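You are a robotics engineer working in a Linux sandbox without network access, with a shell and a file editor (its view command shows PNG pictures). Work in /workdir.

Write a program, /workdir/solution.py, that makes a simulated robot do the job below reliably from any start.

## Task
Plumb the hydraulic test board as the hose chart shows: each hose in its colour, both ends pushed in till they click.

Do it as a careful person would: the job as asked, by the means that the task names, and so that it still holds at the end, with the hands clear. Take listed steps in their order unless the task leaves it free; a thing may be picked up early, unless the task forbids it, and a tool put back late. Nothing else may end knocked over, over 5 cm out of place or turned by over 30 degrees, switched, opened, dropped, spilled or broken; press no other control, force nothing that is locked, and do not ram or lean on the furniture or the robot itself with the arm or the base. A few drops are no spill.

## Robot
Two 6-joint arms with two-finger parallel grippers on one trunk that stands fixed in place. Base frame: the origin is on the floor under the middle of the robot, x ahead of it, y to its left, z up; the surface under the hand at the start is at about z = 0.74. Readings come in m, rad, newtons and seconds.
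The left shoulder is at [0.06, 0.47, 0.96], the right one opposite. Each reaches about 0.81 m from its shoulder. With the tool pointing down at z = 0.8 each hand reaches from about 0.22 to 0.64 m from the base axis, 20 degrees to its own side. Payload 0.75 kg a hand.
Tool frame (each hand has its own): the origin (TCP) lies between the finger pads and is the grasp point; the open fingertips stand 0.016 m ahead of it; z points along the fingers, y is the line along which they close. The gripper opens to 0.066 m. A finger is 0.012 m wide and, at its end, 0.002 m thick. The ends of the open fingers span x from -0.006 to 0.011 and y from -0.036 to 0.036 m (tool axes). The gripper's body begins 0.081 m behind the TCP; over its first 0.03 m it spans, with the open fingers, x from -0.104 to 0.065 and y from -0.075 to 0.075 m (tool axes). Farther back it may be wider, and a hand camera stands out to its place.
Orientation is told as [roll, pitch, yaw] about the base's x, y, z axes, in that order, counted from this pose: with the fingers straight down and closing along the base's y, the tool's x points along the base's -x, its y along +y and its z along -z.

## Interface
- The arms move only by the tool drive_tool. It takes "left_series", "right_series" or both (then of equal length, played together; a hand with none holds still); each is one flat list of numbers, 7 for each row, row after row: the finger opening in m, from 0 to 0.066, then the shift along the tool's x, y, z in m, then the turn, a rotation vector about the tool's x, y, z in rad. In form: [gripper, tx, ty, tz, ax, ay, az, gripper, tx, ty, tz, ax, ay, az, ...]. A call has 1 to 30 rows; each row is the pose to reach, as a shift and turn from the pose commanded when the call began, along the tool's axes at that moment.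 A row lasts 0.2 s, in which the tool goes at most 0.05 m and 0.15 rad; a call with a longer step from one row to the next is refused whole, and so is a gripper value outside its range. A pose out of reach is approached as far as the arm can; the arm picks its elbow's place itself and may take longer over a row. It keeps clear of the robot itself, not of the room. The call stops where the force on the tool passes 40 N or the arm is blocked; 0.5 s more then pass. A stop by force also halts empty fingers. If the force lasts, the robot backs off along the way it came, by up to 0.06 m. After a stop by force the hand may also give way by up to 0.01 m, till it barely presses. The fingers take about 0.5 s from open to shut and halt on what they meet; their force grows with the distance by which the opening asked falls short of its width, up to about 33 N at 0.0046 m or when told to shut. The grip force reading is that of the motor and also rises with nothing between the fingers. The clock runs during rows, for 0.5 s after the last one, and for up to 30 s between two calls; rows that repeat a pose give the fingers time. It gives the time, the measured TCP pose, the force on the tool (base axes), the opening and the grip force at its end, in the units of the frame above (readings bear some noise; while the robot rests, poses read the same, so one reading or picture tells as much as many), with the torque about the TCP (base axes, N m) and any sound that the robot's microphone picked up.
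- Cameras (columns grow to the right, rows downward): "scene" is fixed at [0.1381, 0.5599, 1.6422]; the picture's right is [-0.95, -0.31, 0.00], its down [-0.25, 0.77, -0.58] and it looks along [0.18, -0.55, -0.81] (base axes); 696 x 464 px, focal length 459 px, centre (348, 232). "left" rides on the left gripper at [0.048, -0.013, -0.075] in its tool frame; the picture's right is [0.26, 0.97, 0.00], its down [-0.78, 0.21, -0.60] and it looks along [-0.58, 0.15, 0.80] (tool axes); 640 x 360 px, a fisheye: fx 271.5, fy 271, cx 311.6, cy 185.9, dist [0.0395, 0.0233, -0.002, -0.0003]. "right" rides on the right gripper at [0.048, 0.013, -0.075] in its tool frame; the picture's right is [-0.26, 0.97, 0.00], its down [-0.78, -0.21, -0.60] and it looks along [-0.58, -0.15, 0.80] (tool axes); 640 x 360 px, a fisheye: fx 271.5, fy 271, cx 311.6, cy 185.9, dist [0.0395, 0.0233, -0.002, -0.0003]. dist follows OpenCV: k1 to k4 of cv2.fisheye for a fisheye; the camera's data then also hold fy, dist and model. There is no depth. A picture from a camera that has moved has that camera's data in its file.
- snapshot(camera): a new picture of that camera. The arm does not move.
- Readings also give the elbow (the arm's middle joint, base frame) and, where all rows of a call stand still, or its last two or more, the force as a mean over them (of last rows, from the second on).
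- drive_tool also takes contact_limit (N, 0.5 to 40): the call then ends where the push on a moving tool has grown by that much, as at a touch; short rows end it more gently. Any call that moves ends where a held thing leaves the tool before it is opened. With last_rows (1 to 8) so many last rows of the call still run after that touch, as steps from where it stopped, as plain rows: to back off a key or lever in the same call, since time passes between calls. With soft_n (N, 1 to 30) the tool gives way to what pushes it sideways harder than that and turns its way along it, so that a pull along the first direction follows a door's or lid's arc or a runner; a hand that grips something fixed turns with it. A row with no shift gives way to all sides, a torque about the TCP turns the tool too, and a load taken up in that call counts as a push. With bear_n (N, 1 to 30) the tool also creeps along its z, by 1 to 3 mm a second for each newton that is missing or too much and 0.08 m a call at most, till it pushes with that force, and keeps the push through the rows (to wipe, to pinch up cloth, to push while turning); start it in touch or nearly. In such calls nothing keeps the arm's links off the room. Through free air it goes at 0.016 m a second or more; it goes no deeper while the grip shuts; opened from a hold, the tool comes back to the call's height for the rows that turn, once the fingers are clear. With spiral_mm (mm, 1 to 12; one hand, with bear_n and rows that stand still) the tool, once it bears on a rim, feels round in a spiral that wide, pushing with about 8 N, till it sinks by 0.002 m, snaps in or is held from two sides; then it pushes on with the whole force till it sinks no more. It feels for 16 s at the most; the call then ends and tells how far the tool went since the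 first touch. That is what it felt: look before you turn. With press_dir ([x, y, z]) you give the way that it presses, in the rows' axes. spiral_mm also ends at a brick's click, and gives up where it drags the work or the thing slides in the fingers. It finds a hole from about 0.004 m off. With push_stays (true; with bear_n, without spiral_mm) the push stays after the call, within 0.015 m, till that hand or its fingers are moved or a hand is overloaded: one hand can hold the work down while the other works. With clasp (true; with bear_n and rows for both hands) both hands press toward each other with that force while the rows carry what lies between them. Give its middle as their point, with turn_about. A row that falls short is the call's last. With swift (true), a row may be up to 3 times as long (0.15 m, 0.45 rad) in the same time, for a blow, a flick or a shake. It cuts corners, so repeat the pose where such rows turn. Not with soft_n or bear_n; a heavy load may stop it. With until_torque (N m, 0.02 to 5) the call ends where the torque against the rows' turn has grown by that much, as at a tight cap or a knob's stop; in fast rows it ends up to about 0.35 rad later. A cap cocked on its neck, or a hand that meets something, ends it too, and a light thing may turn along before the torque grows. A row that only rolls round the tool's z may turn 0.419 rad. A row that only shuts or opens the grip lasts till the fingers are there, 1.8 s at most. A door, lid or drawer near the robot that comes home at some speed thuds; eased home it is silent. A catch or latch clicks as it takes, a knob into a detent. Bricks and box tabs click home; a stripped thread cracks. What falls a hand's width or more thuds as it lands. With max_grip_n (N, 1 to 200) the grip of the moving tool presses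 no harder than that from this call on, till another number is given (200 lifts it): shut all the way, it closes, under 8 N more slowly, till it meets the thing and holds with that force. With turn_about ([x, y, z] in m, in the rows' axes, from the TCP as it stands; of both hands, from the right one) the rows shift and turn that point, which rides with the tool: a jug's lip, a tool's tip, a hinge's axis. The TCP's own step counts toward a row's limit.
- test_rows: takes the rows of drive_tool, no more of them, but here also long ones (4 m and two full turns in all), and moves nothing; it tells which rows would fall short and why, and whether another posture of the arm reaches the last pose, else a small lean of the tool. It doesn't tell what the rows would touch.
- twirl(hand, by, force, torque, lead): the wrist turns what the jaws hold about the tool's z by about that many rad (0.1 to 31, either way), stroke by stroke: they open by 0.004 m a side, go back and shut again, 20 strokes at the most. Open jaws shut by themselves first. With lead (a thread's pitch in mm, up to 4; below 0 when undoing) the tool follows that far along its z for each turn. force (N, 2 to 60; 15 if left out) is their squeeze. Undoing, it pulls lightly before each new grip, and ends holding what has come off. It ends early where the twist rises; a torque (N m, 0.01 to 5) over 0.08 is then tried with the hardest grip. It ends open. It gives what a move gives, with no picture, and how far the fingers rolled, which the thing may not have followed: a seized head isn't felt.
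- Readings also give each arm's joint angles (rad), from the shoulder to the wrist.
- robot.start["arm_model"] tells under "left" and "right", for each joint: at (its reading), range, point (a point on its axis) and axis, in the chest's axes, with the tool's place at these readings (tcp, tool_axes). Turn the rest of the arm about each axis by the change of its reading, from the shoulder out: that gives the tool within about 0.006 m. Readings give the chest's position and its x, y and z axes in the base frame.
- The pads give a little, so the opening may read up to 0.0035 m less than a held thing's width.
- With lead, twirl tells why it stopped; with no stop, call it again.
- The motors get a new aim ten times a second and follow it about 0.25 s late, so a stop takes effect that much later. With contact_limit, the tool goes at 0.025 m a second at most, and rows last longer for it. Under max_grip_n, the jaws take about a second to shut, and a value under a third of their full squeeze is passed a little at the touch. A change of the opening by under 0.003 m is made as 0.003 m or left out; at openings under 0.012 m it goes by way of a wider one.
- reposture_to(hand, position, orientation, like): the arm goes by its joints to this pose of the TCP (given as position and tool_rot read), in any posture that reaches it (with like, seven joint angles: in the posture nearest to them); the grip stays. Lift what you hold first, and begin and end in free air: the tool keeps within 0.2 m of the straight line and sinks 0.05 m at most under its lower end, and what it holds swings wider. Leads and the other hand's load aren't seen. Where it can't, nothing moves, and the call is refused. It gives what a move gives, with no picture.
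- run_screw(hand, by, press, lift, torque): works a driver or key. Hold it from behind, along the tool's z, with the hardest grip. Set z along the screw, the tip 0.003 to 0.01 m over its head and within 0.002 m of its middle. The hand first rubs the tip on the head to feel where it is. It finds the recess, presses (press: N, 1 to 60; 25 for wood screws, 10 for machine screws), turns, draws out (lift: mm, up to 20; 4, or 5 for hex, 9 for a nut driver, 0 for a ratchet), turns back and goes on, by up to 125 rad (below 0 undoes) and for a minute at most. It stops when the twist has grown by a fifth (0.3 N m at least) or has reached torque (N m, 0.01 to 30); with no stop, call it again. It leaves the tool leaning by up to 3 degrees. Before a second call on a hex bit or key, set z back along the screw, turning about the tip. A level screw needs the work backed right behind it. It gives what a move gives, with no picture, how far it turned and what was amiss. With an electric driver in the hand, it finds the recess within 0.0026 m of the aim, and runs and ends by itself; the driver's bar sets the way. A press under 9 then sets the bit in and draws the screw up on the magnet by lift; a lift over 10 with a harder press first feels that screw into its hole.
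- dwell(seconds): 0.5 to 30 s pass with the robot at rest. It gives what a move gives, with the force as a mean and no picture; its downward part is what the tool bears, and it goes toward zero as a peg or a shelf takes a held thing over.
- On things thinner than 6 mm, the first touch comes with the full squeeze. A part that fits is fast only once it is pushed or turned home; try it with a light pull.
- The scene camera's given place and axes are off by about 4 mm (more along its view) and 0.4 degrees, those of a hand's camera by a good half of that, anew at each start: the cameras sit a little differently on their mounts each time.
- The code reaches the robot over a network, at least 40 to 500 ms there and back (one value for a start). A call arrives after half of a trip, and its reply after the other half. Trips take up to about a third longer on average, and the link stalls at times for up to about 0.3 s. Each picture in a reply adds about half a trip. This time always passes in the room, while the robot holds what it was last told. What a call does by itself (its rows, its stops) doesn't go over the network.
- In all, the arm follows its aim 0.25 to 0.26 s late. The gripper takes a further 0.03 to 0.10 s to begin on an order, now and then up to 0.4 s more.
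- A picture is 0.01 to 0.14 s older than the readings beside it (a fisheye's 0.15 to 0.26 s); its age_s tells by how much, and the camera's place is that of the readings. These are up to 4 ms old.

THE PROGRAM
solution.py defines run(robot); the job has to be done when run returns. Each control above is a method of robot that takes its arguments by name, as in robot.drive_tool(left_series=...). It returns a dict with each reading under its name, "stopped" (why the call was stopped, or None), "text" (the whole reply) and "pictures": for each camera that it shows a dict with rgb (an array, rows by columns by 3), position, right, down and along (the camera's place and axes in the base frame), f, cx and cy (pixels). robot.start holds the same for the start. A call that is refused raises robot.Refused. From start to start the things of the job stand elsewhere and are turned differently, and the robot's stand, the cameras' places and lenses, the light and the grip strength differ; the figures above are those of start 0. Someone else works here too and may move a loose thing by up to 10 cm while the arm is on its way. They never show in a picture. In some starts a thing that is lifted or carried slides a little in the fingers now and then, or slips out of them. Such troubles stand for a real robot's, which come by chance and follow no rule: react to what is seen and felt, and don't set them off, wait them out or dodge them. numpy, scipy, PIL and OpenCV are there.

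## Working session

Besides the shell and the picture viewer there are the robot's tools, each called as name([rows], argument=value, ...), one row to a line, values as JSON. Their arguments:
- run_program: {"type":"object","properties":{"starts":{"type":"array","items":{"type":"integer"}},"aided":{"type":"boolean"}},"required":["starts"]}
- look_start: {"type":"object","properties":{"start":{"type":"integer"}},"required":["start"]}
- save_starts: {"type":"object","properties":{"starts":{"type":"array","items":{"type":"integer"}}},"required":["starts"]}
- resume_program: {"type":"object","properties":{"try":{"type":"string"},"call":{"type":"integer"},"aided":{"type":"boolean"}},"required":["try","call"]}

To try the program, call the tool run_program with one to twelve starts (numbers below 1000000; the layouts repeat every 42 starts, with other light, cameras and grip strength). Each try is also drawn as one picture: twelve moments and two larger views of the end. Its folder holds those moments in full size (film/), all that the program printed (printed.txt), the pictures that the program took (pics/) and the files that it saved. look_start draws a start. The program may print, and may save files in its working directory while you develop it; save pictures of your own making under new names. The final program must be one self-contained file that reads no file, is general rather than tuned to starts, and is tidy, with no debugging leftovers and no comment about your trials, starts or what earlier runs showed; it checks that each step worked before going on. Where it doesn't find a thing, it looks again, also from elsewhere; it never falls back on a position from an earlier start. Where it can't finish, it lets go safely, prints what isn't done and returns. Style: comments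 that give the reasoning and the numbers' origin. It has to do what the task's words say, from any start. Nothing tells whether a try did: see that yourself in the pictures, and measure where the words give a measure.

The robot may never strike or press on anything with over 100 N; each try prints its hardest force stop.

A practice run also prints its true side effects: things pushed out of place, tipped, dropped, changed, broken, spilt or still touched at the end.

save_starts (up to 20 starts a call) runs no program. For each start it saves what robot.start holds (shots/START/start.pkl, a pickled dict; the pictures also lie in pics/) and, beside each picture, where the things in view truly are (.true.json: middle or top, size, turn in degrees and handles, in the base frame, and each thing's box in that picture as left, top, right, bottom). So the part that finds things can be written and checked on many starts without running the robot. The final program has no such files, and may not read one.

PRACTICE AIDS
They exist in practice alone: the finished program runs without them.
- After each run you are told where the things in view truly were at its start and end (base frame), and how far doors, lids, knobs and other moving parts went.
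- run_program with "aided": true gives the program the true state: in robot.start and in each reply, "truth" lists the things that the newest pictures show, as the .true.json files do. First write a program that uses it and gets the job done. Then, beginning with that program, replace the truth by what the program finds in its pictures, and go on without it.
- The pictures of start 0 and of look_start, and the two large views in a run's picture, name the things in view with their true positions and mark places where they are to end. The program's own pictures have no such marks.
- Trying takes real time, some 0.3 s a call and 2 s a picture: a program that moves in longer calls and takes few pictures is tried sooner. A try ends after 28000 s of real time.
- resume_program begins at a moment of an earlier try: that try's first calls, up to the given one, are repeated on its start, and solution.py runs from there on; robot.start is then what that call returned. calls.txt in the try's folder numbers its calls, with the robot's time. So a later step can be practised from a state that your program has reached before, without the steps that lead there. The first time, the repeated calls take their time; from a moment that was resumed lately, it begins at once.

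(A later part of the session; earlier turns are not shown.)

```bash
cd /workdir; cat src/40_plugs.py src/50_arm.py
```

```text
# ------------------------------------------------------------------ plugs
# A plug is found by laying its outline over the pictures.  The outline is a set of point pairs,
# one just inside and one just outside an edge; a pair counts where the inside has the right
# material and the outside differs from it.

class Plug:
    def __init__(self, tip, axis, score=0.0, roll=0.0):
        self.tip, self.axis, self.score, self.roll = np.array(tip, float), unit(axis), score, roll

    def at(self, back):
        return self.tip - back * self.axis

    @property
    def middle(self):
        return self.at(PLUG_LENGTH / 2)


BODY, BRASS, STEEL = range(3)


def outline_table():
    """Rows: distance from the tip, radius, is it a hexagon, angle round the axis from the line of
    sight, the edge's normal (to the side, toward the tip), material inside, weight, rim or not."""
    rows = []
    for s in (-1, 1):
        side = s * np.pi / 2
        rows += [(b, BODY_R, 1, side, s, 0, BODY, 1, 0) for b in (0.0165, 0.02, 0.0235, 0.027, 0.0297)]
        rows += [(b, r, 0, side, 0.87 * s, -0.5, BODY, 1, 0) for b, r in ((0.0325, 0.0051), (0.0348, 0.0038))]
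        rows += [(0.0395, HOSE_R + 0.0002, 0, side, s, 0, BODY, 0.7, 0)]
        rows += [(b, COLLAR_R, 1, side, s, 0, BRASS, 1, 0) for b in (0.0105, 0.0125)]
        rows += [(b, NIPPLE_R, 0, side, s, 0, STEEL, 1, 0) for b in (0.0035, 0.006)]
        rows += [(COLLAR_END, 0.0064, 0, s * a * DEG, 0, -1, BRASS, 1, 0) for a in (12, 38)]
        rows += [(NIPPLE_END, 0.0066, 0, s * a * DEG, 0, 1, BRASS, 1, 1) for a in (36, 54)]
    rows += [(0.0, 0.0, 0, 0, 0, 1, STEEL, 2, 0)]
    return np.array(rows, np.float32).T


OUTLINE = outline_table()


def outline_fit(view, colour, tips, axes, rolls, blur):
    """Per hypothesis: the weighted sum of good pairs, and of pairs that can be seen at all."""
    back, radius, hexagon, angle, aside, ahead, material, weight, rim = OUTLINE
    sight = view.position - (tips - PLUG_LENGTH / 2 * axes)
    distance = norm(sight)
    sight = sight / distance[:, None]
    facing = dot(sight, axes)
    toward = unit(sight - facing[:, None] * axes)
    across = np.cross(axes, toward)
    # A hexagon looks between 0.87 and 1 times as wide as it is from corner to corner.
    level = unit(np.cross(axes, [0.02, 0.01, 1.0]))
    phase = np.arctan2(dot(np.cross(level, across), axes), dot(level, across)) - rolls
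    width = np.cos((phase + np.pi / 6) % (np.pi / 3) - np.pi / 6)
    r = radius * (1 + hexagon * (width[:, None] - 1))
    # Seen from ahead, the collar's outline is the far rim of its face.
    near = r * np.cos(angle) * np.where((rim > 0) & (facing[:, None] > 0), -1, 1)
    gap = np.maximum(blur, 1.3 * distance / view.focal[0])[:, None] * np.where(material == STEEL, 0.8, 1)
    gap = np.minimum(gap, np.where(material == BODY, 0.004, 0.0025))
    lengthwise = unit(axes - facing[:, None] * sight)

    def mix(*terms):
        return sum(k[..., None].astype(np.float32) * v[:, None].astype(np.float32) for k, v in terms)

    edge = tips[:, None].astype(np.float32) + mix((-back, axes), (near, toward), (r * np.sin(angle), across))
    normal = mix((gap * aside, across), (gap * ahead, lengthwise))
    inside, outside = view.project(edge - normal), view.project(edge + normal)
    key = ("stack", colour)
    if key not in view.maps:
        view.maps[key] = np.dstack([view.colour(colour), view.colour("brass"), view.colour("steel"), view.free])
    a, b = view.read(view.maps[key], inside), view.read(view.maps[key], outside)
    pick = np.arange(len(back)), material.astype(int)
    step = view.read(view.lab(), inside) - view.read(view.lab(), outside)
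    contrast = np.sqrt(dot(step, step))
    right, also = a[:, pick[0], pick[1]], b[:, pick[0], pick[1]]
    good = right * (0.7 * contrast / (contrast + 14) + 0.3 * (1 - also)) / 0.8
    seen = weight * a[..., 3] * ramp(np.abs(facing), 0.97, 0.85)[:, None]
    return (good * seen).sum(1), seen.sum(1)


def plug_scores(views, colour, tips, axes, rolls, blur):
    """About 0.8 for a plug in plain view; what is hidden counts as a middling 0.3."""
    good, seen = np.sum([outline_fit(v, colour, tips, axes, rolls, blur) for v in views], 0)
    whole = OUTLINE[7].sum()
    missing = 0.2 * whole + 0.25 * (len(views) * whole - seen)
    return (good + 0.3 * missing) / (seen + missing)


def refine_plug(views, colour, plug, spread, swing, penalty=None, rounds=12, count=160):
    """Cross-entropy search round `plug`: `spread` in metres, `swing` in radians."""
    rng = np.random.default_rng(0)
    frame = np.linalg.svd(plug.axis[None])[2][1:]
    mean = np.r_[plug.middle, 0, 0, plug.roll]
    cov = np.diag(np.r_[np.ones(3) * spread, swing, swing, 0.4] ** 2)
    floor = np.diag(np.r_[np.ones(3) * 0.0001, 0.004, 0.004, 0.02] ** 2)

    def poses(x):
        axes = unit(plug.axis + x[:, 3:5] @ frame)
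        return x[:, :3] + axes * PLUG_LENGTH / 2, axes, x[:, 5]

    for k in range(rounds):
        x = rng.multivariate_normal(mean, cov + floor, count)
        x[0] = mean
        tips, axes, rolls = poses(x)
        value = plug_scores(views, colour, tips, axes, rolls, max(0.0006, np.max(spread) * 0.7 ** (k + 1)))
        if penalty:
            value = value - penalty(tips, axes)
        best = x[np.argsort(-value)[:count // 7]]
        cov = 0.35 * cov + 0.65 * (best - mean).T @ (best - mean) / len(best)
        mean = best.mean(0)
    tips, axes, rolls = poses(mean[None])
    return Plug(tips[0], axes[0], float(plug_scores(views, colour, tips, axes, rolls, 0.0008)[0]), rolls[0])


def plug_seeds(view, colour, level):
    """Pixels inside patches of the colour that are as thick as a plug and have brass beside them."""
    depth = cv2.distanceTransform((view.colour(colour) * view.free > 0.45).astype(np.uint8), cv2.DIST_L2, 5)
    brass = cv2.distanceTransform((view.colour("brass") < 0.45).astype(np.uint8), cv2.DIST_L2, 5)
    rows, cols = np.nonzero(depth > 1.5)
    pixels = np.c_[cols, rows].astype(float)
    size = norm(view.on_level(pixels, level) - view.position) / view.focal[0]    # metres a pixel
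    thick = depth[rows, cols] * size
    keep = np.nonzero((thick > 0.0032) & (brass[rows, cols] * size < 0.016) & (size < 0.0018))[0]
    seeds = []
    for k in keep[np.argsort(-np.minimum(thick[keep], 0.006) + 0.1 * np.abs(brass[rows, cols] * size - 0.008)[keep])]:
        if depth[rows[k], cols[k]] > 0:
            seeds.append(pixels[k])
            cv2.circle(depth, (int(cols[k]), int(rows[k])), int(0.005 / size[k]), 0, -1)
    return np.reshape(seeds, (-1, 2))


def find_plugs(views, colour, levels, dips, allowed, penalty=None, most=6):
    """Plugs of a colour whose middle is near one of `levels` and that point down by about one
    of `dips`, among the places that `allowed` passes; best first."""
    turns = heading(np.arange(18) * 20 * DEG)
    directions = np.concatenate([np.cos(d) * turns[::1 if d < 1 else 2] + np.sin(d) * DOWN for d in dips])
    points = [v.on_level(plug_seeds(v, colour, np.mean(levels))[:, None], np.array(levels)) for v in views]
    points = np.concatenate([p.reshape(-1, 3) for p in points])
    points = points[allowed(points)][:700] if len(points) else points
    if not len(points):
        return []
    axes = np.tile(directions, (len(points), 1))
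    tips = np.repeat(points, len(directions), 0) + 0.022 * axes
    value = np.concatenate([plug_scores(views, colour, tips[k:k + 4000], axes[k:k + 4000], 0.26, 0.0028)
                            for k in range(0, len(tips), 4000)])
    if penalty:
        value -= penalty(tips, axes)
    found = []
    for _ in range(2 * most):
        k = int(np.argmax(value))
        if value[k] < 0.33:
            break
        plug = refine_plug(views, colour, Plug(tips[k], axes[k]), 0.003, 0.2, penalty, count=120)
        value[(norm(tips - 0.018 * axes - (tips[k] - 0.018 * axes[k])) < 0.012) & (axes @ axes[k] > 0)] = 0
        found.append(plug)
    best = []
    for plug in sorted(found, key=lambda p: -p.score):
        if all(norm(plug.middle - other.middle) > (0.011 if plug.axis @ other.axis > 0 else 0.02) for other in best):
            best.append(plug)
    return best[:most]


# ------------------------------------------------------------------ arms
# The readings come from the motors.  The true joint angles differ from them by a constant, and
# the camera sits a little off its given mount; both are fitted from pictures of the ports.
# Outside this class, all poses and joint angles are true ones.

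# A joint comes to rest short of its aim by its friction, and the loaded ones sag (rad).
FRICTION = np.array([1.3, 14.3, 8.2, 4.5, 4.7, 4.3]) / 1000
SAG = np.array([0, 18, 5.5, 0, 0, 0]) / 1000
STIFFNESS = np.array([130, 260, 260, 110, 130, 50])         # N m / rad
OPEN = 0.066
SETTLE = 3      # rows of rest before a picture, which is up to 0.26 s older than its readings


def numbers(values):
    return [float(v) for v in np.ravel(values)]


class Arm:
    def __init__(self, robot, side):
        self.robot, self.side = robot, side
        self.outward = 1 if side == "left" else -1
        self.signs = np.array([-1, 1, 1, -1, 1, -1]) if side == "left" else np.ones(6)
        self.shoulder = np.array([0.06, 0.47 * self.outward, 0.96])
        # Out of the other arm's way, over its own side of the table.
        self.home = inverse(self.shoulder, np.array([0.33, 0.42 * self.outward, 0.98]), TOOL_DOWN)[0]
        self.gains = np.ones(3)             # the camera's white balance
        self.errors = np.zeros(12)          # joint offsets, the camera's shift and its turn
        self.sag, self.friction, self.way = SAG.copy(), FRICTION.copy(), np.zeros(6)
        self.sounds = []                    # what the microphone has picked up
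        self.note(robot.start)
        self.command, self.opening = self.read - self.sag, min(self.width, OPEN)
        camera = View(robot.start["pictures"][side])
        _, _, tcp, axes = chain(self.shoulder, self.read)
        self.mount = (camera.position - tcp) @ axes, axes.T @ camera.axes

    def note(self, reply):
        axes = Rotation.from_euler("xyz", reply[f"{self.side}_tool_rot"]).as_matrix() @ TOOL_DOWN
        rough = np.delete(reply[f"{self.side}_joint angles"], 2) * self.signs
        self.read = self.angles(reply[f"{self.side}_position"], axes, rough)
        self.width = reply[f"{self.side}_gripper_width"]
        self.force = np.array(reply[f"{self.side}_ft_force"])  # dev
        self.reply = reply  # dev
        return reply

    def call(self, control, **arguments):
        reply = getattr(self.robot, control)(**arguments)
        self.sounds += [word for word in ("snap", "pop") if word in str(reply.get("heard"))]
        if reply.get("heard"): log('HEARD', reply["heard"])  # dev
        if reply.get("stopped"): log('STOPPED', said(reply)[:200])  # dev
        return reply

    def angles(self, position, axes, rough):
        """Read joint angles (noise 2 mrad), sharpened by the read pose (0.1 mm, 0.5 mrad)."""
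        q, weight = rough, np.repeat([1e4, 2e3], 3)
        for _ in range(3):
            _, _, tcp, now = chain(self.shoulder, q)
            miss = np.r_[weight * np.r_[position - tcp, turn_vector(axes @ now.T)], 200 * (rough - q)]
            q = q + np.linalg.lstsq(np.r_[weight[:, None] * jacobian(self.shoulder, q), 200 * np.eye(6)],
                                    miss, rcond=None)[0]
        return q

    @property
    def q(self):
        return self.read + self.errors[:6]

    @property
    def pose(self):
        return chain(self.shoulder, self.q)[2:]

    def posture(self, position, axes):
        return nearest_posture(self.shoulder, position, axes, self.q)

    # -------------------------------------------------------------- seeing

    def camera(self, read, errors):
        _, _, tcp, axes = chain(self.shoulder, read + errors[:6])
        return tcp + axes @ (self.mount[0] + errors[6:9]), axes @ turn(errors[9:]) @ self.mount[1]

    def view_of(self, picture):
        view = View(picture)
        # The arm creeps a little after a move; the camera's place is fresher than the reading.
        axes = view.axes @ self.mount[1].T
        self.read = self.angles(view.position - axes @ self.mount[0], axes, self.read)
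        view.arm, view.angles, view.opening, view.gains = self, self.read, self.width, self.gains
        return self.replace(view)

    def replace(self, view):
        """Put a view where the present calibration says it was taken."""
        view.position, view.axes = self.camera(view.angles, self.errors)
        view.tool = chain(self.shoulder, view.angles + self.errors[:6])[2:]
        view.hide_fingers(view.opening, *view.tool)
        return view

    def look(self):
        return self.view_of(self.call("snapshot", camera=self.side)["pictures"][self.side])

    # -------------------------------------------------------------- moving

    def line(self, start, goal, count):
        """Postures that carry the TCP straight from `start` to `goal` while the wrist's joints
        turn evenly, which also leads smoothly past the stretched wrist."""
        share = np.linspace(0, 1, count + 1)[1:, None]
        path = start + share * (goal - start)
        a, b = chain(self.shoulder, np.array([start, goal]))[2]
        for _ in range(4):
            tcp = chain(self.shoulder, path)[2]
            jac = np.stack([(chain(self.shoulder, path + 1e-5 * e)[2] - tcp) / 1e-5 for e in np.eye(6)[:3]], -1)
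            step = np.linalg.solve(np.swapaxes(jac, 1, 2) @ jac + 1e-4 * np.eye(3),
                                   np.swapaxes(jac, 1, 2) @ (a + share * (b - a) - tcp)[..., None])
            path[:, :3] += np.clip(step[..., 0], -0.4, 0.4)
        return path

    def route(self, postures, pace):
        """One posture a row through the given ones; `pace` is the TCP's step in metres."""
        path = [self.q[None]]
        for goal in postures:
            start = path[-1][-1]
            fine = np.r_[start[None], self.line(start, goal, 12)]
            _, _, tcp, axes = chain(self.shoulder, fine)
            turned = Rotation.from_matrix(np.swapaxes(axes[:-1], 1, 2) @ axes[1:]).magnitude()
            # A row may turn the tool by 0.15 rad; the rest is room for the friction lead.
            rows = max(norm(np.diff(tcp, axis=0)).max() / pace, turned.max() / 0.11,
                       np.abs(np.diff(fine, axis=0)).max() / 0.17)
            path.append(self.line(start, goal, max(1, int(np.ceil(12 * rows)))))
        return np.concatenate(path[1:])

    def aims(self, path):
        """What to command so that the joints, lagging by friction and sag, follow `path`."""
        aims, way, turned_at = [], self.way.copy(), self.q
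        for q in path:
            moved = np.abs(q - turned_at) > 0.0012
            way = np.where(moved, np.sign(q - turned_at), way)
            turned_at = np.where(moved, q, turned_at)
            aims.append(q - self.errors[:6] - self.sag + self.friction * way)
        self.way = way
        return np.array(aims)

    def send(self, aims):
        """Drive through commanded joint angles, 30 rows a call, until something stops the arm."""
        _, _, tcp, axes = chain(self.shoulder, np.r_[self.command[None], aims])
        steps = np.maximum(norm(np.diff(tcp, axis=0)) / 0.047,
                           Rotation.from_matrix(np.swapaxes(axes[:-1], 1, 2) @ axes[1:]).magnitude() / 0.14)
        aims = np.concatenate([np.linspace(a, b, int(n) + 2)[1:]
                               for a, b, n in zip([self.command, *aims], aims, steps)])
        for part in np.array_split(aims, -(-len(aims) // 30)):
            _, _, tcp, axes = chain(self.shoulder, np.r_[self.command[None], part])
            rows = np.c_[np.full(len(part), self.opening), (tcp[1:] - tcp[0]) @ axes[0],
                         turn_vector(axes[0].T @ axes[1:])]
            reply = self.note(self.call("drive_tool", **{f"{self.side}_series": numbers(rows)}))
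            if reply["stopped"]:
                self.command = self.read.copy()
                return False
            self.command = part[-1]
        return True

    def move(self, *postures, pace=0.035, opening=None, rest=1, learn=True):
        """Go through postures and stand still for `rest` rows.  Tells whether the arm got there."""
        if not np.isfinite(postures).all():
            return False
        if opening is not None:
            self.opening = float(np.clip(opening, 0, OPEN))
        start, path = self.q, self.route(postures, pace)
        aims = self.aims(path)
        done = self.send(np.r_[aims, np.tile(aims[-1], (rest, 1))])
        miss = self.q - path[-1]
        if done and learn and np.abs(miss).max() < 0.025:
            clear = np.abs(path[-1] - path[max(0, len(path) - 6)] if len(path) > 5 else path[-1] - start) > 0.01
            self.sag += 0.3 * miss * clear
            self.friction = np.clip(self.friction - 0.15 * miss * clear * self.way, 0.3 * FRICTION, 2 * FRICTION)
        return done

    def swing(self, posture):
        """Go by the joints.  This also tells the robot afresh what is commanded."""
        aim = self.aims([posture])[0]
        _, _, tcp, axes = chain(self.shoulder, aim)
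        reply = self.note(self.call(
            "reposture_to", hand=self.side, position=numbers(tcp), like=numbers(np.insert(aim * self.signs, 2, 0)),
            orientation=numbers(Rotation.from_matrix(axes @ TOOL_DOWN).as_euler("xyz"))))
        self.command = self.read.copy() if reply["stopped"] else aim
        return not reply["stopped"]

    def relax(self):
        """Aim at where the arm is, so that it neither presses nor pulls beyond its friction."""
        self.way = np.zeros(6)
        return self.send(self.aims([self.q] * 2))

    def grip(self, opening):
        self.opening = float(np.clip(opening, 0, OPEN))
        # Fingers that scrub on the table can trip the force stop; that also takes the load off.
        if not self.relax():
            self.relax()
```

```bash
cd /workdir; cat src/55_calibration.py src/60_room.py; cat dev/brief.sh; cat dev/lib.py; ls runs | tail -20
```

```text
# ------------------------------------------------------------------ calibration

# What is known beforehand: joint offsets (rad), the camera's shift (m) and turn (rad).
ERROR_SPREAD = np.repeat([0.025, 0.07, 0.003, 0.005], 3)


class Calibration:
    """Fits both arms' errors and the board's place to all port rings seen so far."""

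    def __init__(self, arms, board):
        self.arms, self.board, self.sightings = arms, board, []

    def count(self, arm):
        return sum(view.arm is arm for view, _, _ in self.sightings)

    def add(self, view):
        ports = self.board.to_base(PORT_POINTS)
        if self.count(view.arm) < 3:
            indices, pixels = recognise_ports(view, ports)
        else:
            indices, pixels = measure_rings(view, ports, 0.009)
            if len(indices) >= 4:
                indices, pixels = measure_rings(resect(view, ports[indices], pixels), ports, 0.002)
        if len(indices) < 4:
            return False
        kept = copy.copy(view)
        kept.rgb = kept.free = kept.maps = None
        self.sightings.append((kept, indices, pixels))
        self.fit()
        view.arm.replace(view)
        return True

    def misses(self, x):
        ports = self.board.to_base(PORT_POINTS, x[24:])
        errors = dict(zip(self.arms, (x[:12], x[12:24])))
        return [view.placed(*view.arm.camera(view.angles, errors[view.arm])).project(ports[indices]) - pixels
                for view, indices, pixels in self.sightings]

    def fit(self):
        def residuals(x):
            return np.r_[np.concatenate(self.misses(x)).ravel() / 0.6, x[:24] / np.tile(ERROR_SPREAD, 2) / 2,
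                         (x[24:] - Board().place) / 0.2]

        x = robust_fit(residuals, np.r_[self.arms[0].errors, self.arms[1].errors, self.board.place],
                       rounds=5 if len(self.sightings) < 8 else 2, scale=2.5)
        self.arms[0].errors, self.arms[1].errors, self.board.place = x[:12], x[12:24], x[24:]


# Places over the board (x, y toward the arm's own side, z; azimuth inward, lean and roll in
# degrees) that show many rings and between them turn every wrist joint far both ways.
CALIBRATION_POSES = [(0.0, 0.13, 0.9, 100, -30, -20), (0.03, 0.07, 0.86, 110, 30, -80),
                     (0.02, 0.02, 0.86, 90, 20, 70), (-0.01, 0.01, 0.9, 90, 50, -30),
                     (0.01, -0.02, 0.88, 0, 40, -10), (0.04, 0.17, 0.86, 10, -20, 0)]


# ------------------------------------------------------------------ keeping clear
# Everything fixed is a block that stands on the floor: x from, x to, y from, y to, top, in the
# board frame.  The hand is a cloud of points on its skin.

def around(x, y, half, top):
    return x - half, x + half, y - half, y + half, top


BOARD_BLOCKS = [
    (-1, 1, -1, 1, TABLE_Z), (-0.045, 0.255, -0.175, 0.175, PLATE_Z),
    (-0.026, 0.016, -0.155, 0.155, PORT_Z),                                         # manifold
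    *[(0.016, 0.036, y - 0.013, y + 0.013, 0.774) for y in (0.038, -0.038, -0.114)],   # valves
    (0.09, 0.13, 0.106, 0.154, PORT_Z), (0.045, 0.09, 0.117, 0.143, 0.778),         # pump, motor
    (0.156, 0.239, 0.083, 0.163, PORT_Z), around(0.222, 0.142, 0.01, 0.79),         # tank, cap
    *[(0.072, 0.168, y - 0.013, y + 0.013, PORT_Z) for y in (0.035, -0.045, -0.125)],  # cylinders
    *[(0.168, 0.225, y - 0.006, y + 0.006, 0.771) for y in (0.035, -0.045, -0.125)]]   # their rods
# The chart leans back, so it is a flight of steps; then the wall and the neighbours' things.
ROOM_BLOCKS = [
    *[(x, 1, -0.215, 0.215, top) for x, top in ((0.278, 0.8), (0.3, 0.87), (0.324, 0.94), (0.348, 1.05))],
    (0.435, 1, -1, 1, 3), (0.295, 1, -1, -0.405, 1.05), (-0.05, 1, -1, -0.55, 0.95), (-0.05, 1, 0.56, 1, 0.9)]
STAND_X, STAND_Z = 0.19, 0.835              # front and top of the slab that the arms stand on
SEAT_DEPTH = NIPPLE_END                     # a plug is home when its collar meets the port


def block_distance(points, blocks):
    """Distance from each point to the nearest block; negative inside one."""
    x, y, z = (points[..., k, None].astype(np.float32) for k in range(3))
    x0, x1, y0, y1, top = np.array(blocks, np.float32).T
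    dx, dy, dz = np.maximum(x0 - x, x - x1), np.maximum(y0 - y, y - y1), z - top
    outside = np.sqrt(np.maximum(dx, 0) ** 2 + np.maximum(dy, 0) ** 2 + np.maximum(dz, 0) ** 2)
    return (outside + np.minimum(np.maximum(np.maximum(dx, dy), dz), 0)).min(-1)


def hand_points(opening):
    """Tool-frame points of the fingers, and of the body with its rail and its two cameras."""
    z = np.array([0.016, 0.008, 0, -0.008, -0.016, -0.024, -0.034, -0.05, -0.075])
    near, far, thick = (np.interp(-z, [-0.016, 0.02, 0.05, 0.08], v) for v in (
        [-0.006, -0.012, -0.027, -0.027], [0.01, 0.018, 0.025, 0.025], [0.002, 0.018, 0.026, 0.04]))
    spare = 0.004 * ramp(z, 0.008, -0.016)      # for the arm's misses; only the tips may touch things
    near, far, thick = near - spare, far + spare, thick + spare
    fingers = [np.c_[x, side * (opening / 2 + y), z] for side in (-1, 1) for x, y in (
        (near, 0 * z), (far, 0 * z), (near, thick), (far, thick), ((near + far) / 2, thick))]
    body = [(x, y, z) for profile, half, count in (
        ([(-0.022, -0.081), (0.022, -0.081), (-0.022, -0.102), (0.022, -0.102)], 0.075, 9),
        ([(-0.099, -0.095), (-0.062, -0.112), (-0.11, -0.117), (-0.073, -0.135)], 0.021, 3),
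        ([(0.057, -0.072), (0.065, -0.085), (0.043, -0.076)], 0.023, 5),
        ([(x, z) for x in (-0.04, 0.035) for z in (-0.135, -0.17, -0.2, -0.23)], 0.035, 3))
        for x, z in profile for y in np.linspace(-half, half, count)]
    return np.concatenate(fingers), np.array(body)


class Room:
    def __init__(self, board):
        self.board = board
        self.seated = {}                    # port: colour of the plug in it
        self.trailing = None                # port and loose end of a hose that is half done

    def ground(self, points):
        """Height of what lies under each point."""
        p, b = self.board.from_base(points)[..., None, :], np.array(BOARD_BLOCKS)
        over = (p[..., 0] > b[:, 0]) & (p[..., 0] < b[:, 1]) & (p[..., 1] > b[:, 2]) & (p[..., 1] < b[:, 3])
        return np.where(over, b[:, 4], TABLE_Z).max(-1)

    def distance(self, points):
        plugs = [around(*PORTS[name], COLLAR_R, PORT_Z + PLUG_LENGTH - SEAT_DEPTH) for name in self.seated]
        return np.minimum(block_distance(self.board.from_base(points), BOARD_BLOCKS + ROOM_BLOCKS + plugs),
                          block_distance(points, [(-1, STAND_X, -1, 1, STAND_Z)]))

    def hose_distance(self, points):
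        """Distance to the arches of the hoses on the board, which rise to about 0.91."""
        spans = [(PORTS[a], PORTS[b], (0.87, 0.9, 0.91, 0.915, 0.91, 0.9, 0.87))
                 for _, a, b in CHART if a in self.seated and b in self.seated]
        if self.trailing:
            port, end = self.trailing
            spans.append((PORTS[port], self.board.from_base(end)[:2], (0.86, 0.875, 0.87, 0.85, 0.82, 0.78, 0)))
        arches = [around(*xy, 0.01, top) for a, b, tops in spans for xy, top in zip(np.linspace(a, b, 7), tops)]
        return block_distance(self.board.from_base(points), arches + [(9, 9, 9, 9, 0)])

    def gaps(self, arm, q, opening, load=None):
        """For postures q: the room left at the fingers, at the rest of the arm, and to the hoses."""
        elbow, wrist, tcp, axes = chain(arm.shoulder, q)
        fingers, body = hand_points(opening)
        if load is not None:
            fingers = np.r_[fingers, [load.tip, load.at(NIPPLE_END)]]
        fingers, body = (tcp[..., None, :] + p @ np.swapaxes(axes, -1, -2) for p in (fingers, body))
        forearm = wrist[..., None, :] + np.linspace(0, 1, 6)[:, None] * (elbow - wrist)[..., None, :]
        return (self.distance(fingers).min(-1),
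                np.minimum(self.distance(body).min(-1), self.distance(forearm).min(-1) - 0.04),
                np.minimum(self.hose_distance(fingers).min(-1), self.hose_distance(body).min(-1)))

    def rate(self, arm, positions, axes, opening=OPEN, finger_room=0.012):
        """Postures (n, 2, 6) for tool poses and how awkward each is; infinite if it won't do."""
        q = inverse(arm.shoulder, positions, axes)
        spare = spare_range(q)
        usable = np.nan_to_num(spare, nan=-1).min(-1) > 0.08
        fingers, body, hoses = self.gaps(arm, q[usable], opening)
        cost = np.full(usable.shape, np.inf)
        cost[usable] = np.where(
            (fingers > finger_room) & (body > 0.004),
            ramp(spare[usable], 0.45, 0).sum(-1) + ramp(body, 0.02, 0) + 2 * ramp(hoses, 0.01, -0.03), np.inf)
        return q, cost

    def best(self, arm, positions, axes, cost=0.0, like=None, **room):
        """Index and posture of the easiest of these tool poses, or (None, None)."""
        q, total = self.rate(arm, *np.broadcast_arrays(positions, axes[..., 0])[:1], axes, **room)
        total += np.reshape(cost, (-1, 1)) + 0.15 * np.nan_to_num(
            np.abs(q - (arm.q if like is None else like)).sum(-1) + np.abs(q[..., 3]))
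        i, j = np.unravel_index(total.argmin(), total.shape)
        return (i, q[i, j]) if np.isfinite(total[i, j]) else (None, None)

    def travel(self, arm, goal, load=None, heights=(0, 1.1), **options):
        """Go to a posture by the shortest way that keeps clear.  If need be the hand first rises,
        to somewhere between `heights`; with a lower one above zero it has to."""
        def raised(q, height):
            _, _, tcp, axes = chain(arm.shoulder, q)
            for pull in (0, 0.03, 0.06, 0.1, 0.15):
                lifted = tcp + max(height - tcp[2], 0) * UP + pull * unit((arm.shoulder - tcp) * [1, 1, 0])
                p = nearest_posture(arm.shoulder, lifted, axes, q)
                if np.all(spare_range(p) > 0.05) and np.abs(p - q).max() < 1.2:
                    return p
            return q

        def trouble(stops):
            path = np.concatenate([arm.line(a, b, 10) for a, b in zip([arm.q, *stops], stops)])
            fingers, body, hoses = self.gaps(arm, path, max(arm.width, options.get("opening", 0)), load)
            steps = norm(np.diff(chain(arm.shoulder, np.r_[arm.q[None], path])[2], axis=0))
            steps += 0.1 * np.abs(np.diff(np.r_[arm.q[None], path], axis=0)).max(1)
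            gap = np.minimum(fingers, body)
            return steps @ (1 + 20 * ramp(gap, 0.025, 0) ** 2 + 500 * ramp(gap, 0.002, -0.01)
                            + 30 * ramp(hoses, 0.02, -0.01))

        low = max(heights[0], min(arm.pose[0][2], chain(arm.shoulder, goal)[2][2]))
        levels = [h for h in (0.82, 0.86, 0.9, 0.95, 1.01, 1.06) if low < h < heights[1]]
        ways = [[raised(arm.q, h), raised(goal, h), goal] for h in levels]
        if not (heights[0] and ways):
            ways.append([goal])
        if heights[1] > 1:
            ways += [[raised(arm.q, h), arm.home, raised(goal, h), goal] for h in levels[-2:] or [0]]
        stops = min(ways, key=trouble)
        stops = [b for a, b in zip([arm.q, *stops], stops) if np.abs(a - b).max() > 1e-3] or [goal]
        if trouble(stops) > 4: log('TROUBLE', trouble(stops), len(stops))  # dev
        return arm.move(*stops, **options)
#!/bin/bash
# brief.sh run : one line per step
python3 - "$1" <<'P'
import sys,re,glob
d=glob.glob('/workdir/runs/%s*'%sys.argv[1])[0]; line=''
for l in open(d+'/log.txt'):
    l=l.rstrip(); m=re.match(r'(\d+) (\d+)s\s+(.*)',l)
    if not m: print(l[:200]); continue
    c,t,r=m.groups(); w=r.split()
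    if r.startswith('=='): print(line); line='%s %ss %s:'%(c,t,r[3:].replace('anchor ','@').replace('@None',''))
    elif w[0]=='tap': line+=' t(%s,%s,%s)'%tuple(w[2:5])
    elif w[0] in('push','rock'): line+=' %s(%s)'%(w[0],w[4])
    elif w[0]=='HEARD': line+=' '+' '.join(w[1:]).upper()
    elif w[0]=='STOPPED': line+=' STOP@'+c
    elif w[0]=='picked': m=re.search(r'dip (\S+) s (\S+).*theta (\S+) back (\S+) n (\S+) y \S+ w (\S+)',r); line+=' pick[dip%s s%s th%s b%s n%s w%.1f]'%(*m.groups()[:5],float(m.group(6))*1000)
    elif w[0]=='hold:': line+=' slide'+w[2] if abs(float(w[2]))>1 else ''
    elif w[0]=='above': line+=' LOOSE' if 'LOOSE' in r and 'plug' in line else ''; line+=' MOVED' if float(re.search(r'now (\S+)',r).group(1))<0.45 else ''
    elif w[0]=='close': line+=' cl?' if float(re.search(r' s (\S+)',r).group(1))<=0.58 else ''
    elif w[0]=='loose': line+=' ?'
    elif w[0]=='lookout': line+=' L'
    elif w[0]=='port': line+=' az'+r.split(' az ')[1].split()[0]
    elif w[0]=='laid': line+=' laid'
    elif w[0] in('ck','rings','near','landing','dangle'): pass
    else: line+=' <%s %s>'%(c,r[:110])
print(line)
P
import glob,pickle,time,os,sys
from PIL import Image
exec(''.join(open(f).read() for f in sorted(glob.glob('/workdir/src/[1-8]*.py'))))
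from mont import mont
np.set_printoptions(precision=4,suppress=True,linewidth=200)
def load(run):
    d=glob.glob(f'/workdir/runs/{run}*')[0]; L=pickle.load(open(d+'/log.pkl','rb')); by={}
    for f in sorted(glob.glob(d+'/pics/*.png')):
        im=np.array(Image.open(f).convert('RGB')); by[int(im.astype(np.int64).sum())]=im
    for n,kw,rep in L:
        if isinstance(rep,dict):
            for p in rep['pictures'].values(): p['rgb']=by.get(p['rgb'])
    return L
class Stub: pass
def all_views(run,state,start=None):
    L=load(run); r=Stub(); r.start=start or L[0][2]; arms=[Arm(r,'left'),Arm(r,'right')]
    for a,e in zip(arms,state['e']): a.errors=e
    out=[]
    for k,(n,kw,rep) in enumerate(L):
        if not isinstance(rep,dict): continue
        for a in arms:
            if 'left_position' in rep: a.note(rep)
        for a in arms:
            if a.side in rep['pictures'] and rep['pictures'][a.side]['rgb'] is not None:
                v=a.view_of(rep['pictures'][a.side]); v.call=k; v.poses={x.side:x.pose for x in arms}; v.truth=rep.get('truth'); out.append(v)
    return out
def rect(v,origin,ex,ey,xr,yr,step,grid=0.02,gamma=0.5):
    xs=np.arange(*xr,step); ys=np.arange(*yr,step)[::-1]
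    P=origin+xs[None,:,None]*ex+ys[:,None,None]*ey
    im=cv2.remap(v.rgb,v.project(P).astype(np.float32),None,cv2.INTER_CUBIC); im=(255*(im/255.)**gamma).astype(np.uint8).copy()
    for g in np.arange(np.ceil(xr[0]/grid),xr[1]/grid):
        c=int(round((g*grid-xr[0])/step)); im[::3,min(c,im.shape[1]-1)]=(255,0,0); cv2.putText(im,'%d'%round(g*grid*1000),(c,10),0,0.35,(0,0,255))
    for g in np.arange(np.ceil(yr[0]/grid),yr[1]/grid):
        c=int(round((ys[0]-g*grid)/step)); im[min(max(c,0),len(im)-1),::3]=(255,0,0); cv2.putText(im,'%d'%round(g*grid*1000),(0,c),0,0.35,(0,0,255))
    return im
class _U(pickle.Unpickler):
    def persistent_load(s,k): return Stub() if k=='robot' else globals()[k]
def ck(run,call): return _U(open(glob.glob(f'/workdir/runs/{run}*/ck_{call}.pkl')[0],'rb')).load()
def log(*a): pass
def show(p): return 'mid %s az %.1f dip %.1f s %.2f'%(p.middle.round(4),azimuth(p.axis)/DEG,-np.arcsin(p.axis[2])/DEG,p.score)
def overlay(v,plug,scale=7,half=48):
    c=v.project(plug.middle).astype(int); x0,y0=c-half
    M=np.array([[scale,0,-x0*scale+scale/2],[0,scale,-y0*scale+scale/2]],float)
    im=cv2.warpAffine(v.rgb,M,(2*half*scale,2*half*scale),flags=cv2.INTER_CUBIC); im=(255*(im/255.)**0.7).astype(np.uint8)
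    F=frames(plug.axis,UP+[1e-3,0,0])
    for s,r in ((0,0.0003),(0.002,NIPPLE_R),(NIPPLE_END,COLLAR_R),(COLLAR_END,COLLAR_R),(COLLAR_END,BODY_R),(BODY_END,BODY_R),(PLUG_LENGTH,0.003)):
        for a in np.arange(6)*60*DEG+30*DEG+plug.roll:
            p=v.project(plug.at(s)+r*(np.cos(a)*F[:,0]+np.sin(a)*F[:,1]))@M[:,:2].T+M[:,2]; cv2.circle(im,tuple(p.astype(int)),2,(0,255,255) if np.cos(a)>-0.1 else (255,0,255),-1)
    return im
021_start5
022_start0
022_start4
022_start5
023_start5
024_start5
025_start5
026_start5
027_start5
028_start0
029_start0
029_start4
030_start1
030_start2
030_start3
031_start3
032_start1
032_start2
033_start6
033_start7
```

```bash
cd /workdir; bash dev/brief.sh 033_start6; echo; bash dev/brief.sh 033_start7; ls runs/033_start6 | head -50; ls runs/033_start6/film
```

```text
 <15 left [ 1.  -0.2  0.1 -1.   1.7  0.7 -1.9 -1.6 -2.5  0.1 -0.2  0. ] [ 0.3513 -0.0321  0.0128] [0.912 1.012 1.09> <28 right [ 1.3  0.3 -0.5 -1.4 -1.5  0.9 -1.7  0.4  1.8 -0.1  0.1 -0. ] [ 0.3517 -0.0319  0.0138] [0.948 0.997 1.0> <29 [0.15 0.16 0.11 0.14 0.18 0.11 0.13 0.2  0.18 0.18 0.26 0.33 0.27 0.23]>
35 89s give white left: pick[dip2 s0.86 th89.4 b24.0 n2.8 w12.2] laid
53 124s receive white right: pick[dip5 s0.65 th86.9 b22.8 n3.7 w12.2] laid
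73 172s give blue right: <79 crowded 1> pick[dip2 s0.67 th90.1 b24.4 n1.7 w12.2] laid
91 209s receive blue left: pick[dip1 s0.63 th90.5 b23.2 n2.1 w12.2] laid
110 252s give yellow right: pick[dip1 s0.77 th89.8 b23.4 n3.5 w12.2] laid
128 291s receive yellow left: pick[dip-4 s0.62 th90.2 b24.3 n2.4 w12.2] laid
149 338s plug green 3 : pick[dip-0 s0.80 th52.6 b25.8 n-1.1 w12.2] az-25 t(0.4,2.7,0.6) t(-0.1,-0.2,-3.2) SNAP push(-10.1)
171 378s plug green stick base @3: ? pick[dip34 s0.70 th52.4 b23.6 n2.7 w12.0] az-95 t(2.5,7.3,0.4) t(-1.2,2.4,0.7) t(-0.9,0.7,0.5) t(2.0,-0.3,-1.9) SNAP push(-10.1)
197 435s plug yellow 2 : <204 crowded 0> <204 crowded 0> LOOSE pick[dip0 s0.76 th88.6 b24.2 n-1.8 w11.5] laid
215 474s plug yellow 2 : pick[dip2 s0.81 th52.1 b24.0 n0.2 w12.2] az-20 t(1.5,3.4,0.8) t(0.8,-0.3,-1.8) SNAP push(-9.8)
235 510s plug yellow boom rod @2: ? pick[dip18 s0.76 th52.8 b23.0 n4.0 w12.2] az-75 t(1.2,5.9,0.6) t(0.6,1.7,0.3) t(1.1,-0.4,-2.1) SNAP push(-9.9)
258 562s plug yellow 1 : pick[dip0 s0.81 th51.6 b22.7 n0.7 w12.2] az-15 t(2.9,2.8,1.1) t(1.1,-0.4,-1.5) SNAP push(-10.0)
280 605s plug yellow boom base @1: ? <289 crowded 0> <289 crowded 0> LOOSE pick[dip17 s0.68 th71.7 b28.1 n-2.8 w0.0] ? pick[dip4 s0.80 th57.0 b24.7 n0.8 w12.2] az-95 t(0.4,8.7,0.6) t(0.3,4.2,1.1) t(0.7,-0.0,-3.1) SNAP push(-10.2)
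325 721s plug blue T : pick[dip5 s0.72 th51.8 b24.1 n-0.5 w12.2] az-15 t(0.6,3.6,0.1) t(1.2,-0.2,-2.4) SNAP push(-10.1)
348 766s plug blue tank @T: ? pick[dip2 s0.72 th57.0 b22.9 n0.6 w12.2] az-75 t(1.2,6.0,-0.0) t(2.2,-0.2,-2.8) SNAP push(-9.7)
369 812s plug red P : <375 TROUBLE 5.1999 3> pick[dip0 s0.80 th52.5 b24.1 n-2.6 w12.2] laid
386 850s plug red P : pick[dip11 s0.81 th52.3 b22.3 n4.0 w12.2] az-15 t(1.3,-0.3,-2.0) t(1.5,-0.4,-3.7) SNAP push(-7.5)
406 886s plug red pump @P: ? LOOSE pick[dip1 s0.83 th90.1 b23.7 n2.1 w12.2] laid
422 920s plug red pump @P: pick[dip2 s0.65 th52.3 b24.5 n0.8 w12.2] az-85 slide-1.5 t(1.4,8.8,0.8) t(-1.4,2.8,1.1) t(0.6,-0.3,-2.6) SNAP push(-10.3)
443 964s plug green 4 : pick[dip-1 s0.75 th52.8 b23.8 n0.4 w12.2] az15 t(1.1,6.5,0.2) t(0.6,0.1,-2.9) SNAP push(-9.2)
465 1006s plug green stick rod @4: ? pick[dip15 s0.72 th51.8 b23.7 n3.9 w12.2] az85 t(0.8,2.8,0.0) t(0.1,0.6,-4.1) SNAP push(-9.4)
488 1059s plug white 5 : pick[dip0 s0.79 th53.0 b23.7 n-0.7 w12.2] az15 t(2.3,6.1,0.1) t(0.5,0.3,-3.5) SNAP push(-9.4)
511 1104s plug white bucket base @5: ? pick[dip5 s0.80 th52.4 b23.2 n1.8 w12.2] az65 t(2.0,3.6,0.5) t(0.5,0.2,-2.9) SNAP push(-9.9)
532 1154s plug white 6 : pick[dip4 s0.80 th51.6 b22.1 n0.9 w12.2] az15 t(2.7,6.9,-0.2) t(0.7,-0.2,-3.8) push(-7.1) rock(-9.2) rock(-9.1) slide-5.5 laid
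561 1215s plug white 6 : pick[dip17 s0.79 th52.3 b25.2 n3.8 w12.2] az5 t(0.6,8.0,0.1) t(0.7,0.0,-1.9) SNAP push(-8.9)
583 1255s plug white bucket rod @6: ? pick[dip1 s0.85 th52.4 b23.8 n-1.2 w12.2] az85 t(2.0,3.6,0.8) t(1.2,-0.1,-3.4) SNAP push(-10.8) <606 END 16 ['1', '2', '3', '4', '5', '6', 'P', 'T', 'boom base', 'boom rod', 'bucket base', 'bucket rod', 'pump', > <606 real 2714 cpu 39>

 <15 left [-0.1 -0.1  0.3 -0.5 -0.5 -6.4  2.6 -0.9 -4.2 -0.1 -0.  -0. ] [ 0.3473 -0.0381 -0.005 ] [0.916 1.    1.1 > <28 right [ 0.3  0.1  0.9 -3.1  0.9  3.1  0.1  2.  -1.6  0.  -0.   0. ] [ 0.3446 -0.04   -0.0091] [0.913 1.    1.1> <29 [0.27 0.17 0.21 0.22 0.29 0.27 0.29 0.31 0.41 0.46 0.44 0.61 0.5 ]>
35 98s give white left: pick[dip0 s0.78 th-90.1 b23.7 n-1.8 w12.1] laid
53 142s receive white right: pick[dip6 s0.56 th-88.8 b23.7 n-3.2 w12.1] laid
76 214s give blue right: pick[dip0 s0.62 th90.2 b24.8 n4.3 w12.1] laid
94 260s receive blue left: pick[dip3 s0.60 th89.9 b25.4 n2.0 w12.1] laid
113 308s give yellow right: pick[dip0 s0.65 th89.3 b24.1 n4.5 w12.1] laid
131 348s receive yellow left: pick[dip0 s0.70 th90.0 b22.7 n2.0 w12.1] laid
150 396s plug green 3 : pick[dip-0 s0.80 th52.2 b24.9 n0.1 w12.1] az-25 t(1.0,2.3,-0.6) t(1.6,0.8,-3.6) SNAP push(-9.2)
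172 440s plug green stick base @3: ? pick[dip35 s0.66 th52.0 b24.6 n1.8 w12.1] az-95 t(1.1,6.7,0.4) t(0.3,0.6,-3.8) SNAP push(-10.0)
195 494s plug yellow 2 : pick[dip-1 s0.79 th52.4 b24.8 n0.3 w12.1] az-15 t(0.4,4.4,0.4) t(-0.3,-1.5,0.5) t(1.4,0.7,-2.4) SNAP push(-9.7)
219 548s plug yellow boom rod @2: ? pick[dip25 s0.70 th51.1 b22.2 n5.4 w10.5] az-75 t(2.3,4.0,0.3) t(0.4,1.3,-2.0) SNAP push(-9.7)
241 603s plug yellow 1 : pick[dip6 s0.78 th51.7 b23.8 n1.1 w12.1] az-15 t(1.9,1.9,-0.7) t(2.2,0.7,-4.1) SNAP push(-8.8)
263 652s plug yellow boom base @1: ? <265 TROUBLE 4.5425 3> <267 TROUBLE 4.7388 3> cl? ? pick[dip2 s0.77 th52.6 b25.6 n2.0 w12.1] az-95 t(0.1,6.3,0.3) t(-0.6,0.6,-3.6) SNAP push(-9.4)
294 738s plug blue T : pick[dip2 s0.76 th52.8 b24.5 n1.0 w12.1] az-15 t(0.3,3.9,-0.1) t(0.8,0.2,-2.7) SNAP push(-9.5)
317 789s plug blue tank @T: ? pick[dip7 s0.69 th52.3 b22.6 n1.3 w11.7] az-80 t(1.1,7.5,-0.5) t(0.9,0.9,-3.2) SNAP push(-9.9)
339 842s plug red P : pick[dip1 s0.81 th52.0 b24.8 n-0.4 w12.1] az-15 t(1.9,2.0,-0.7) t(2.4,0.2,-3.4) SNAP push(-9.1)
361 896s plug red pump @P: ? LOOSE pick[dip1 s0.79 th89.6 b24.0 n2.1 w12.1] laid
378 936s plug red pump @P: pick[dip5 s0.59 th50.7 b23.2 n1.5 w12.1] az-85 slide-3.0 t(1.7,7.7,0.3) t(0.7,0.5,-3.2) push(-8.6) SNAP rock(-11.1)
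399 986s plug green 4 : pick[dip-0 s0.76 th52.1 b23.9 n1.1 w12.1] az20 t(0.6,6.4,-0.0) t(0.7,0.1,-4.0) SNAP push(-9.9)
421 1035s plug green stick rod @4: ? pick[dip9 s0.71 th51.5 b23.9 n2.1 w12.1] az85 t(0.4,4.5,-1.2) t(-0.2,-0.9,-4.5) SNAP push(-10.3)
444 1095s plug white 5 : pick[dip0 s0.80 th52.5 b25.0 n1.6 w12.1] az15 t(0.5,8.3,-1.2) t(1.0,-0.1,-3.4) SNAP push(-9.7)
467 1146s plug white bucket base @5: ? pick[dip6 s0.78 th52.4 b25.0 n1.5 w12.1] az60 t(1.8,4.5,-0.4) t(-0.1,-1.2,-3.8) SNAP push(-10.5)
488 1200s plug white 6 : pick[dip0 s0.82 th52.0 b25.3 n0.7 w10.5] az15 t(0.2,8.6,-1.5) t(1.6,-0.5,-4.1) SNAP push(-9.5)
510 1250s plug white bucket rod @6: ? LOOSE pick[dip7 s0.76 th90.0 b23.3 n2.7 w12.1] laid
528 1290s plug white bucket rod @6: LOOSE pick[dip1 s0.80 th90.2 b24.3 n3.6 w12.1] laid
542 1316s plug white bucket rod @6: pick[dip-0 s0.76 th52.8 b25.1 n-8.2 w0.0] ? pick[dip0 s0.77 th56.9 b23.4 n-0.1 w12.1] az85 t(-0.5,4.4,-1.6) t(0.3,-1.2,-4.2) SNAP push(-10.6) <578 END 16 ['1', '2', '3', '4', '5', '6', 'P', 'T', 'boom base', 'boom rod', 'bucket base', 'bucket rod', 'pump', > <578 real 2751 cpu 41>
calls.txt
ck_110.pkl
ck_128.pkl
ck_149.pkl
ck_171.pkl
ck_197.pkl
ck_215.pkl
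ck_235.pkl
ck_258.pkl
ck_280.pkl
ck_325.pkl
ck_348.pkl
ck_35.pkl
ck_369.pkl
ck_386.pkl
ck_406.pkl
ck_422.pkl
ck_442.pkl
ck_443.pkl
ck_465.pkl
ck_488.pkl
ck_511.pkl
ck_53.pkl
ck_532.pkl
ck_561.pkl
ck_583.pkl
ck_605.pkl
ck_606.pkl
ck_73.pkl
ck_91.pkl
film
film.png
log.pkl
log.txt
pics
printed.txt
solution.py
00_0s.png
01_47s.png
02_91s.png
03_154s.png
04_215s.png
05_306s.png
06_430s.png
07_591s.png
08_782s.png
09_970s.png
10_1141s.png
11_1313s.png
```

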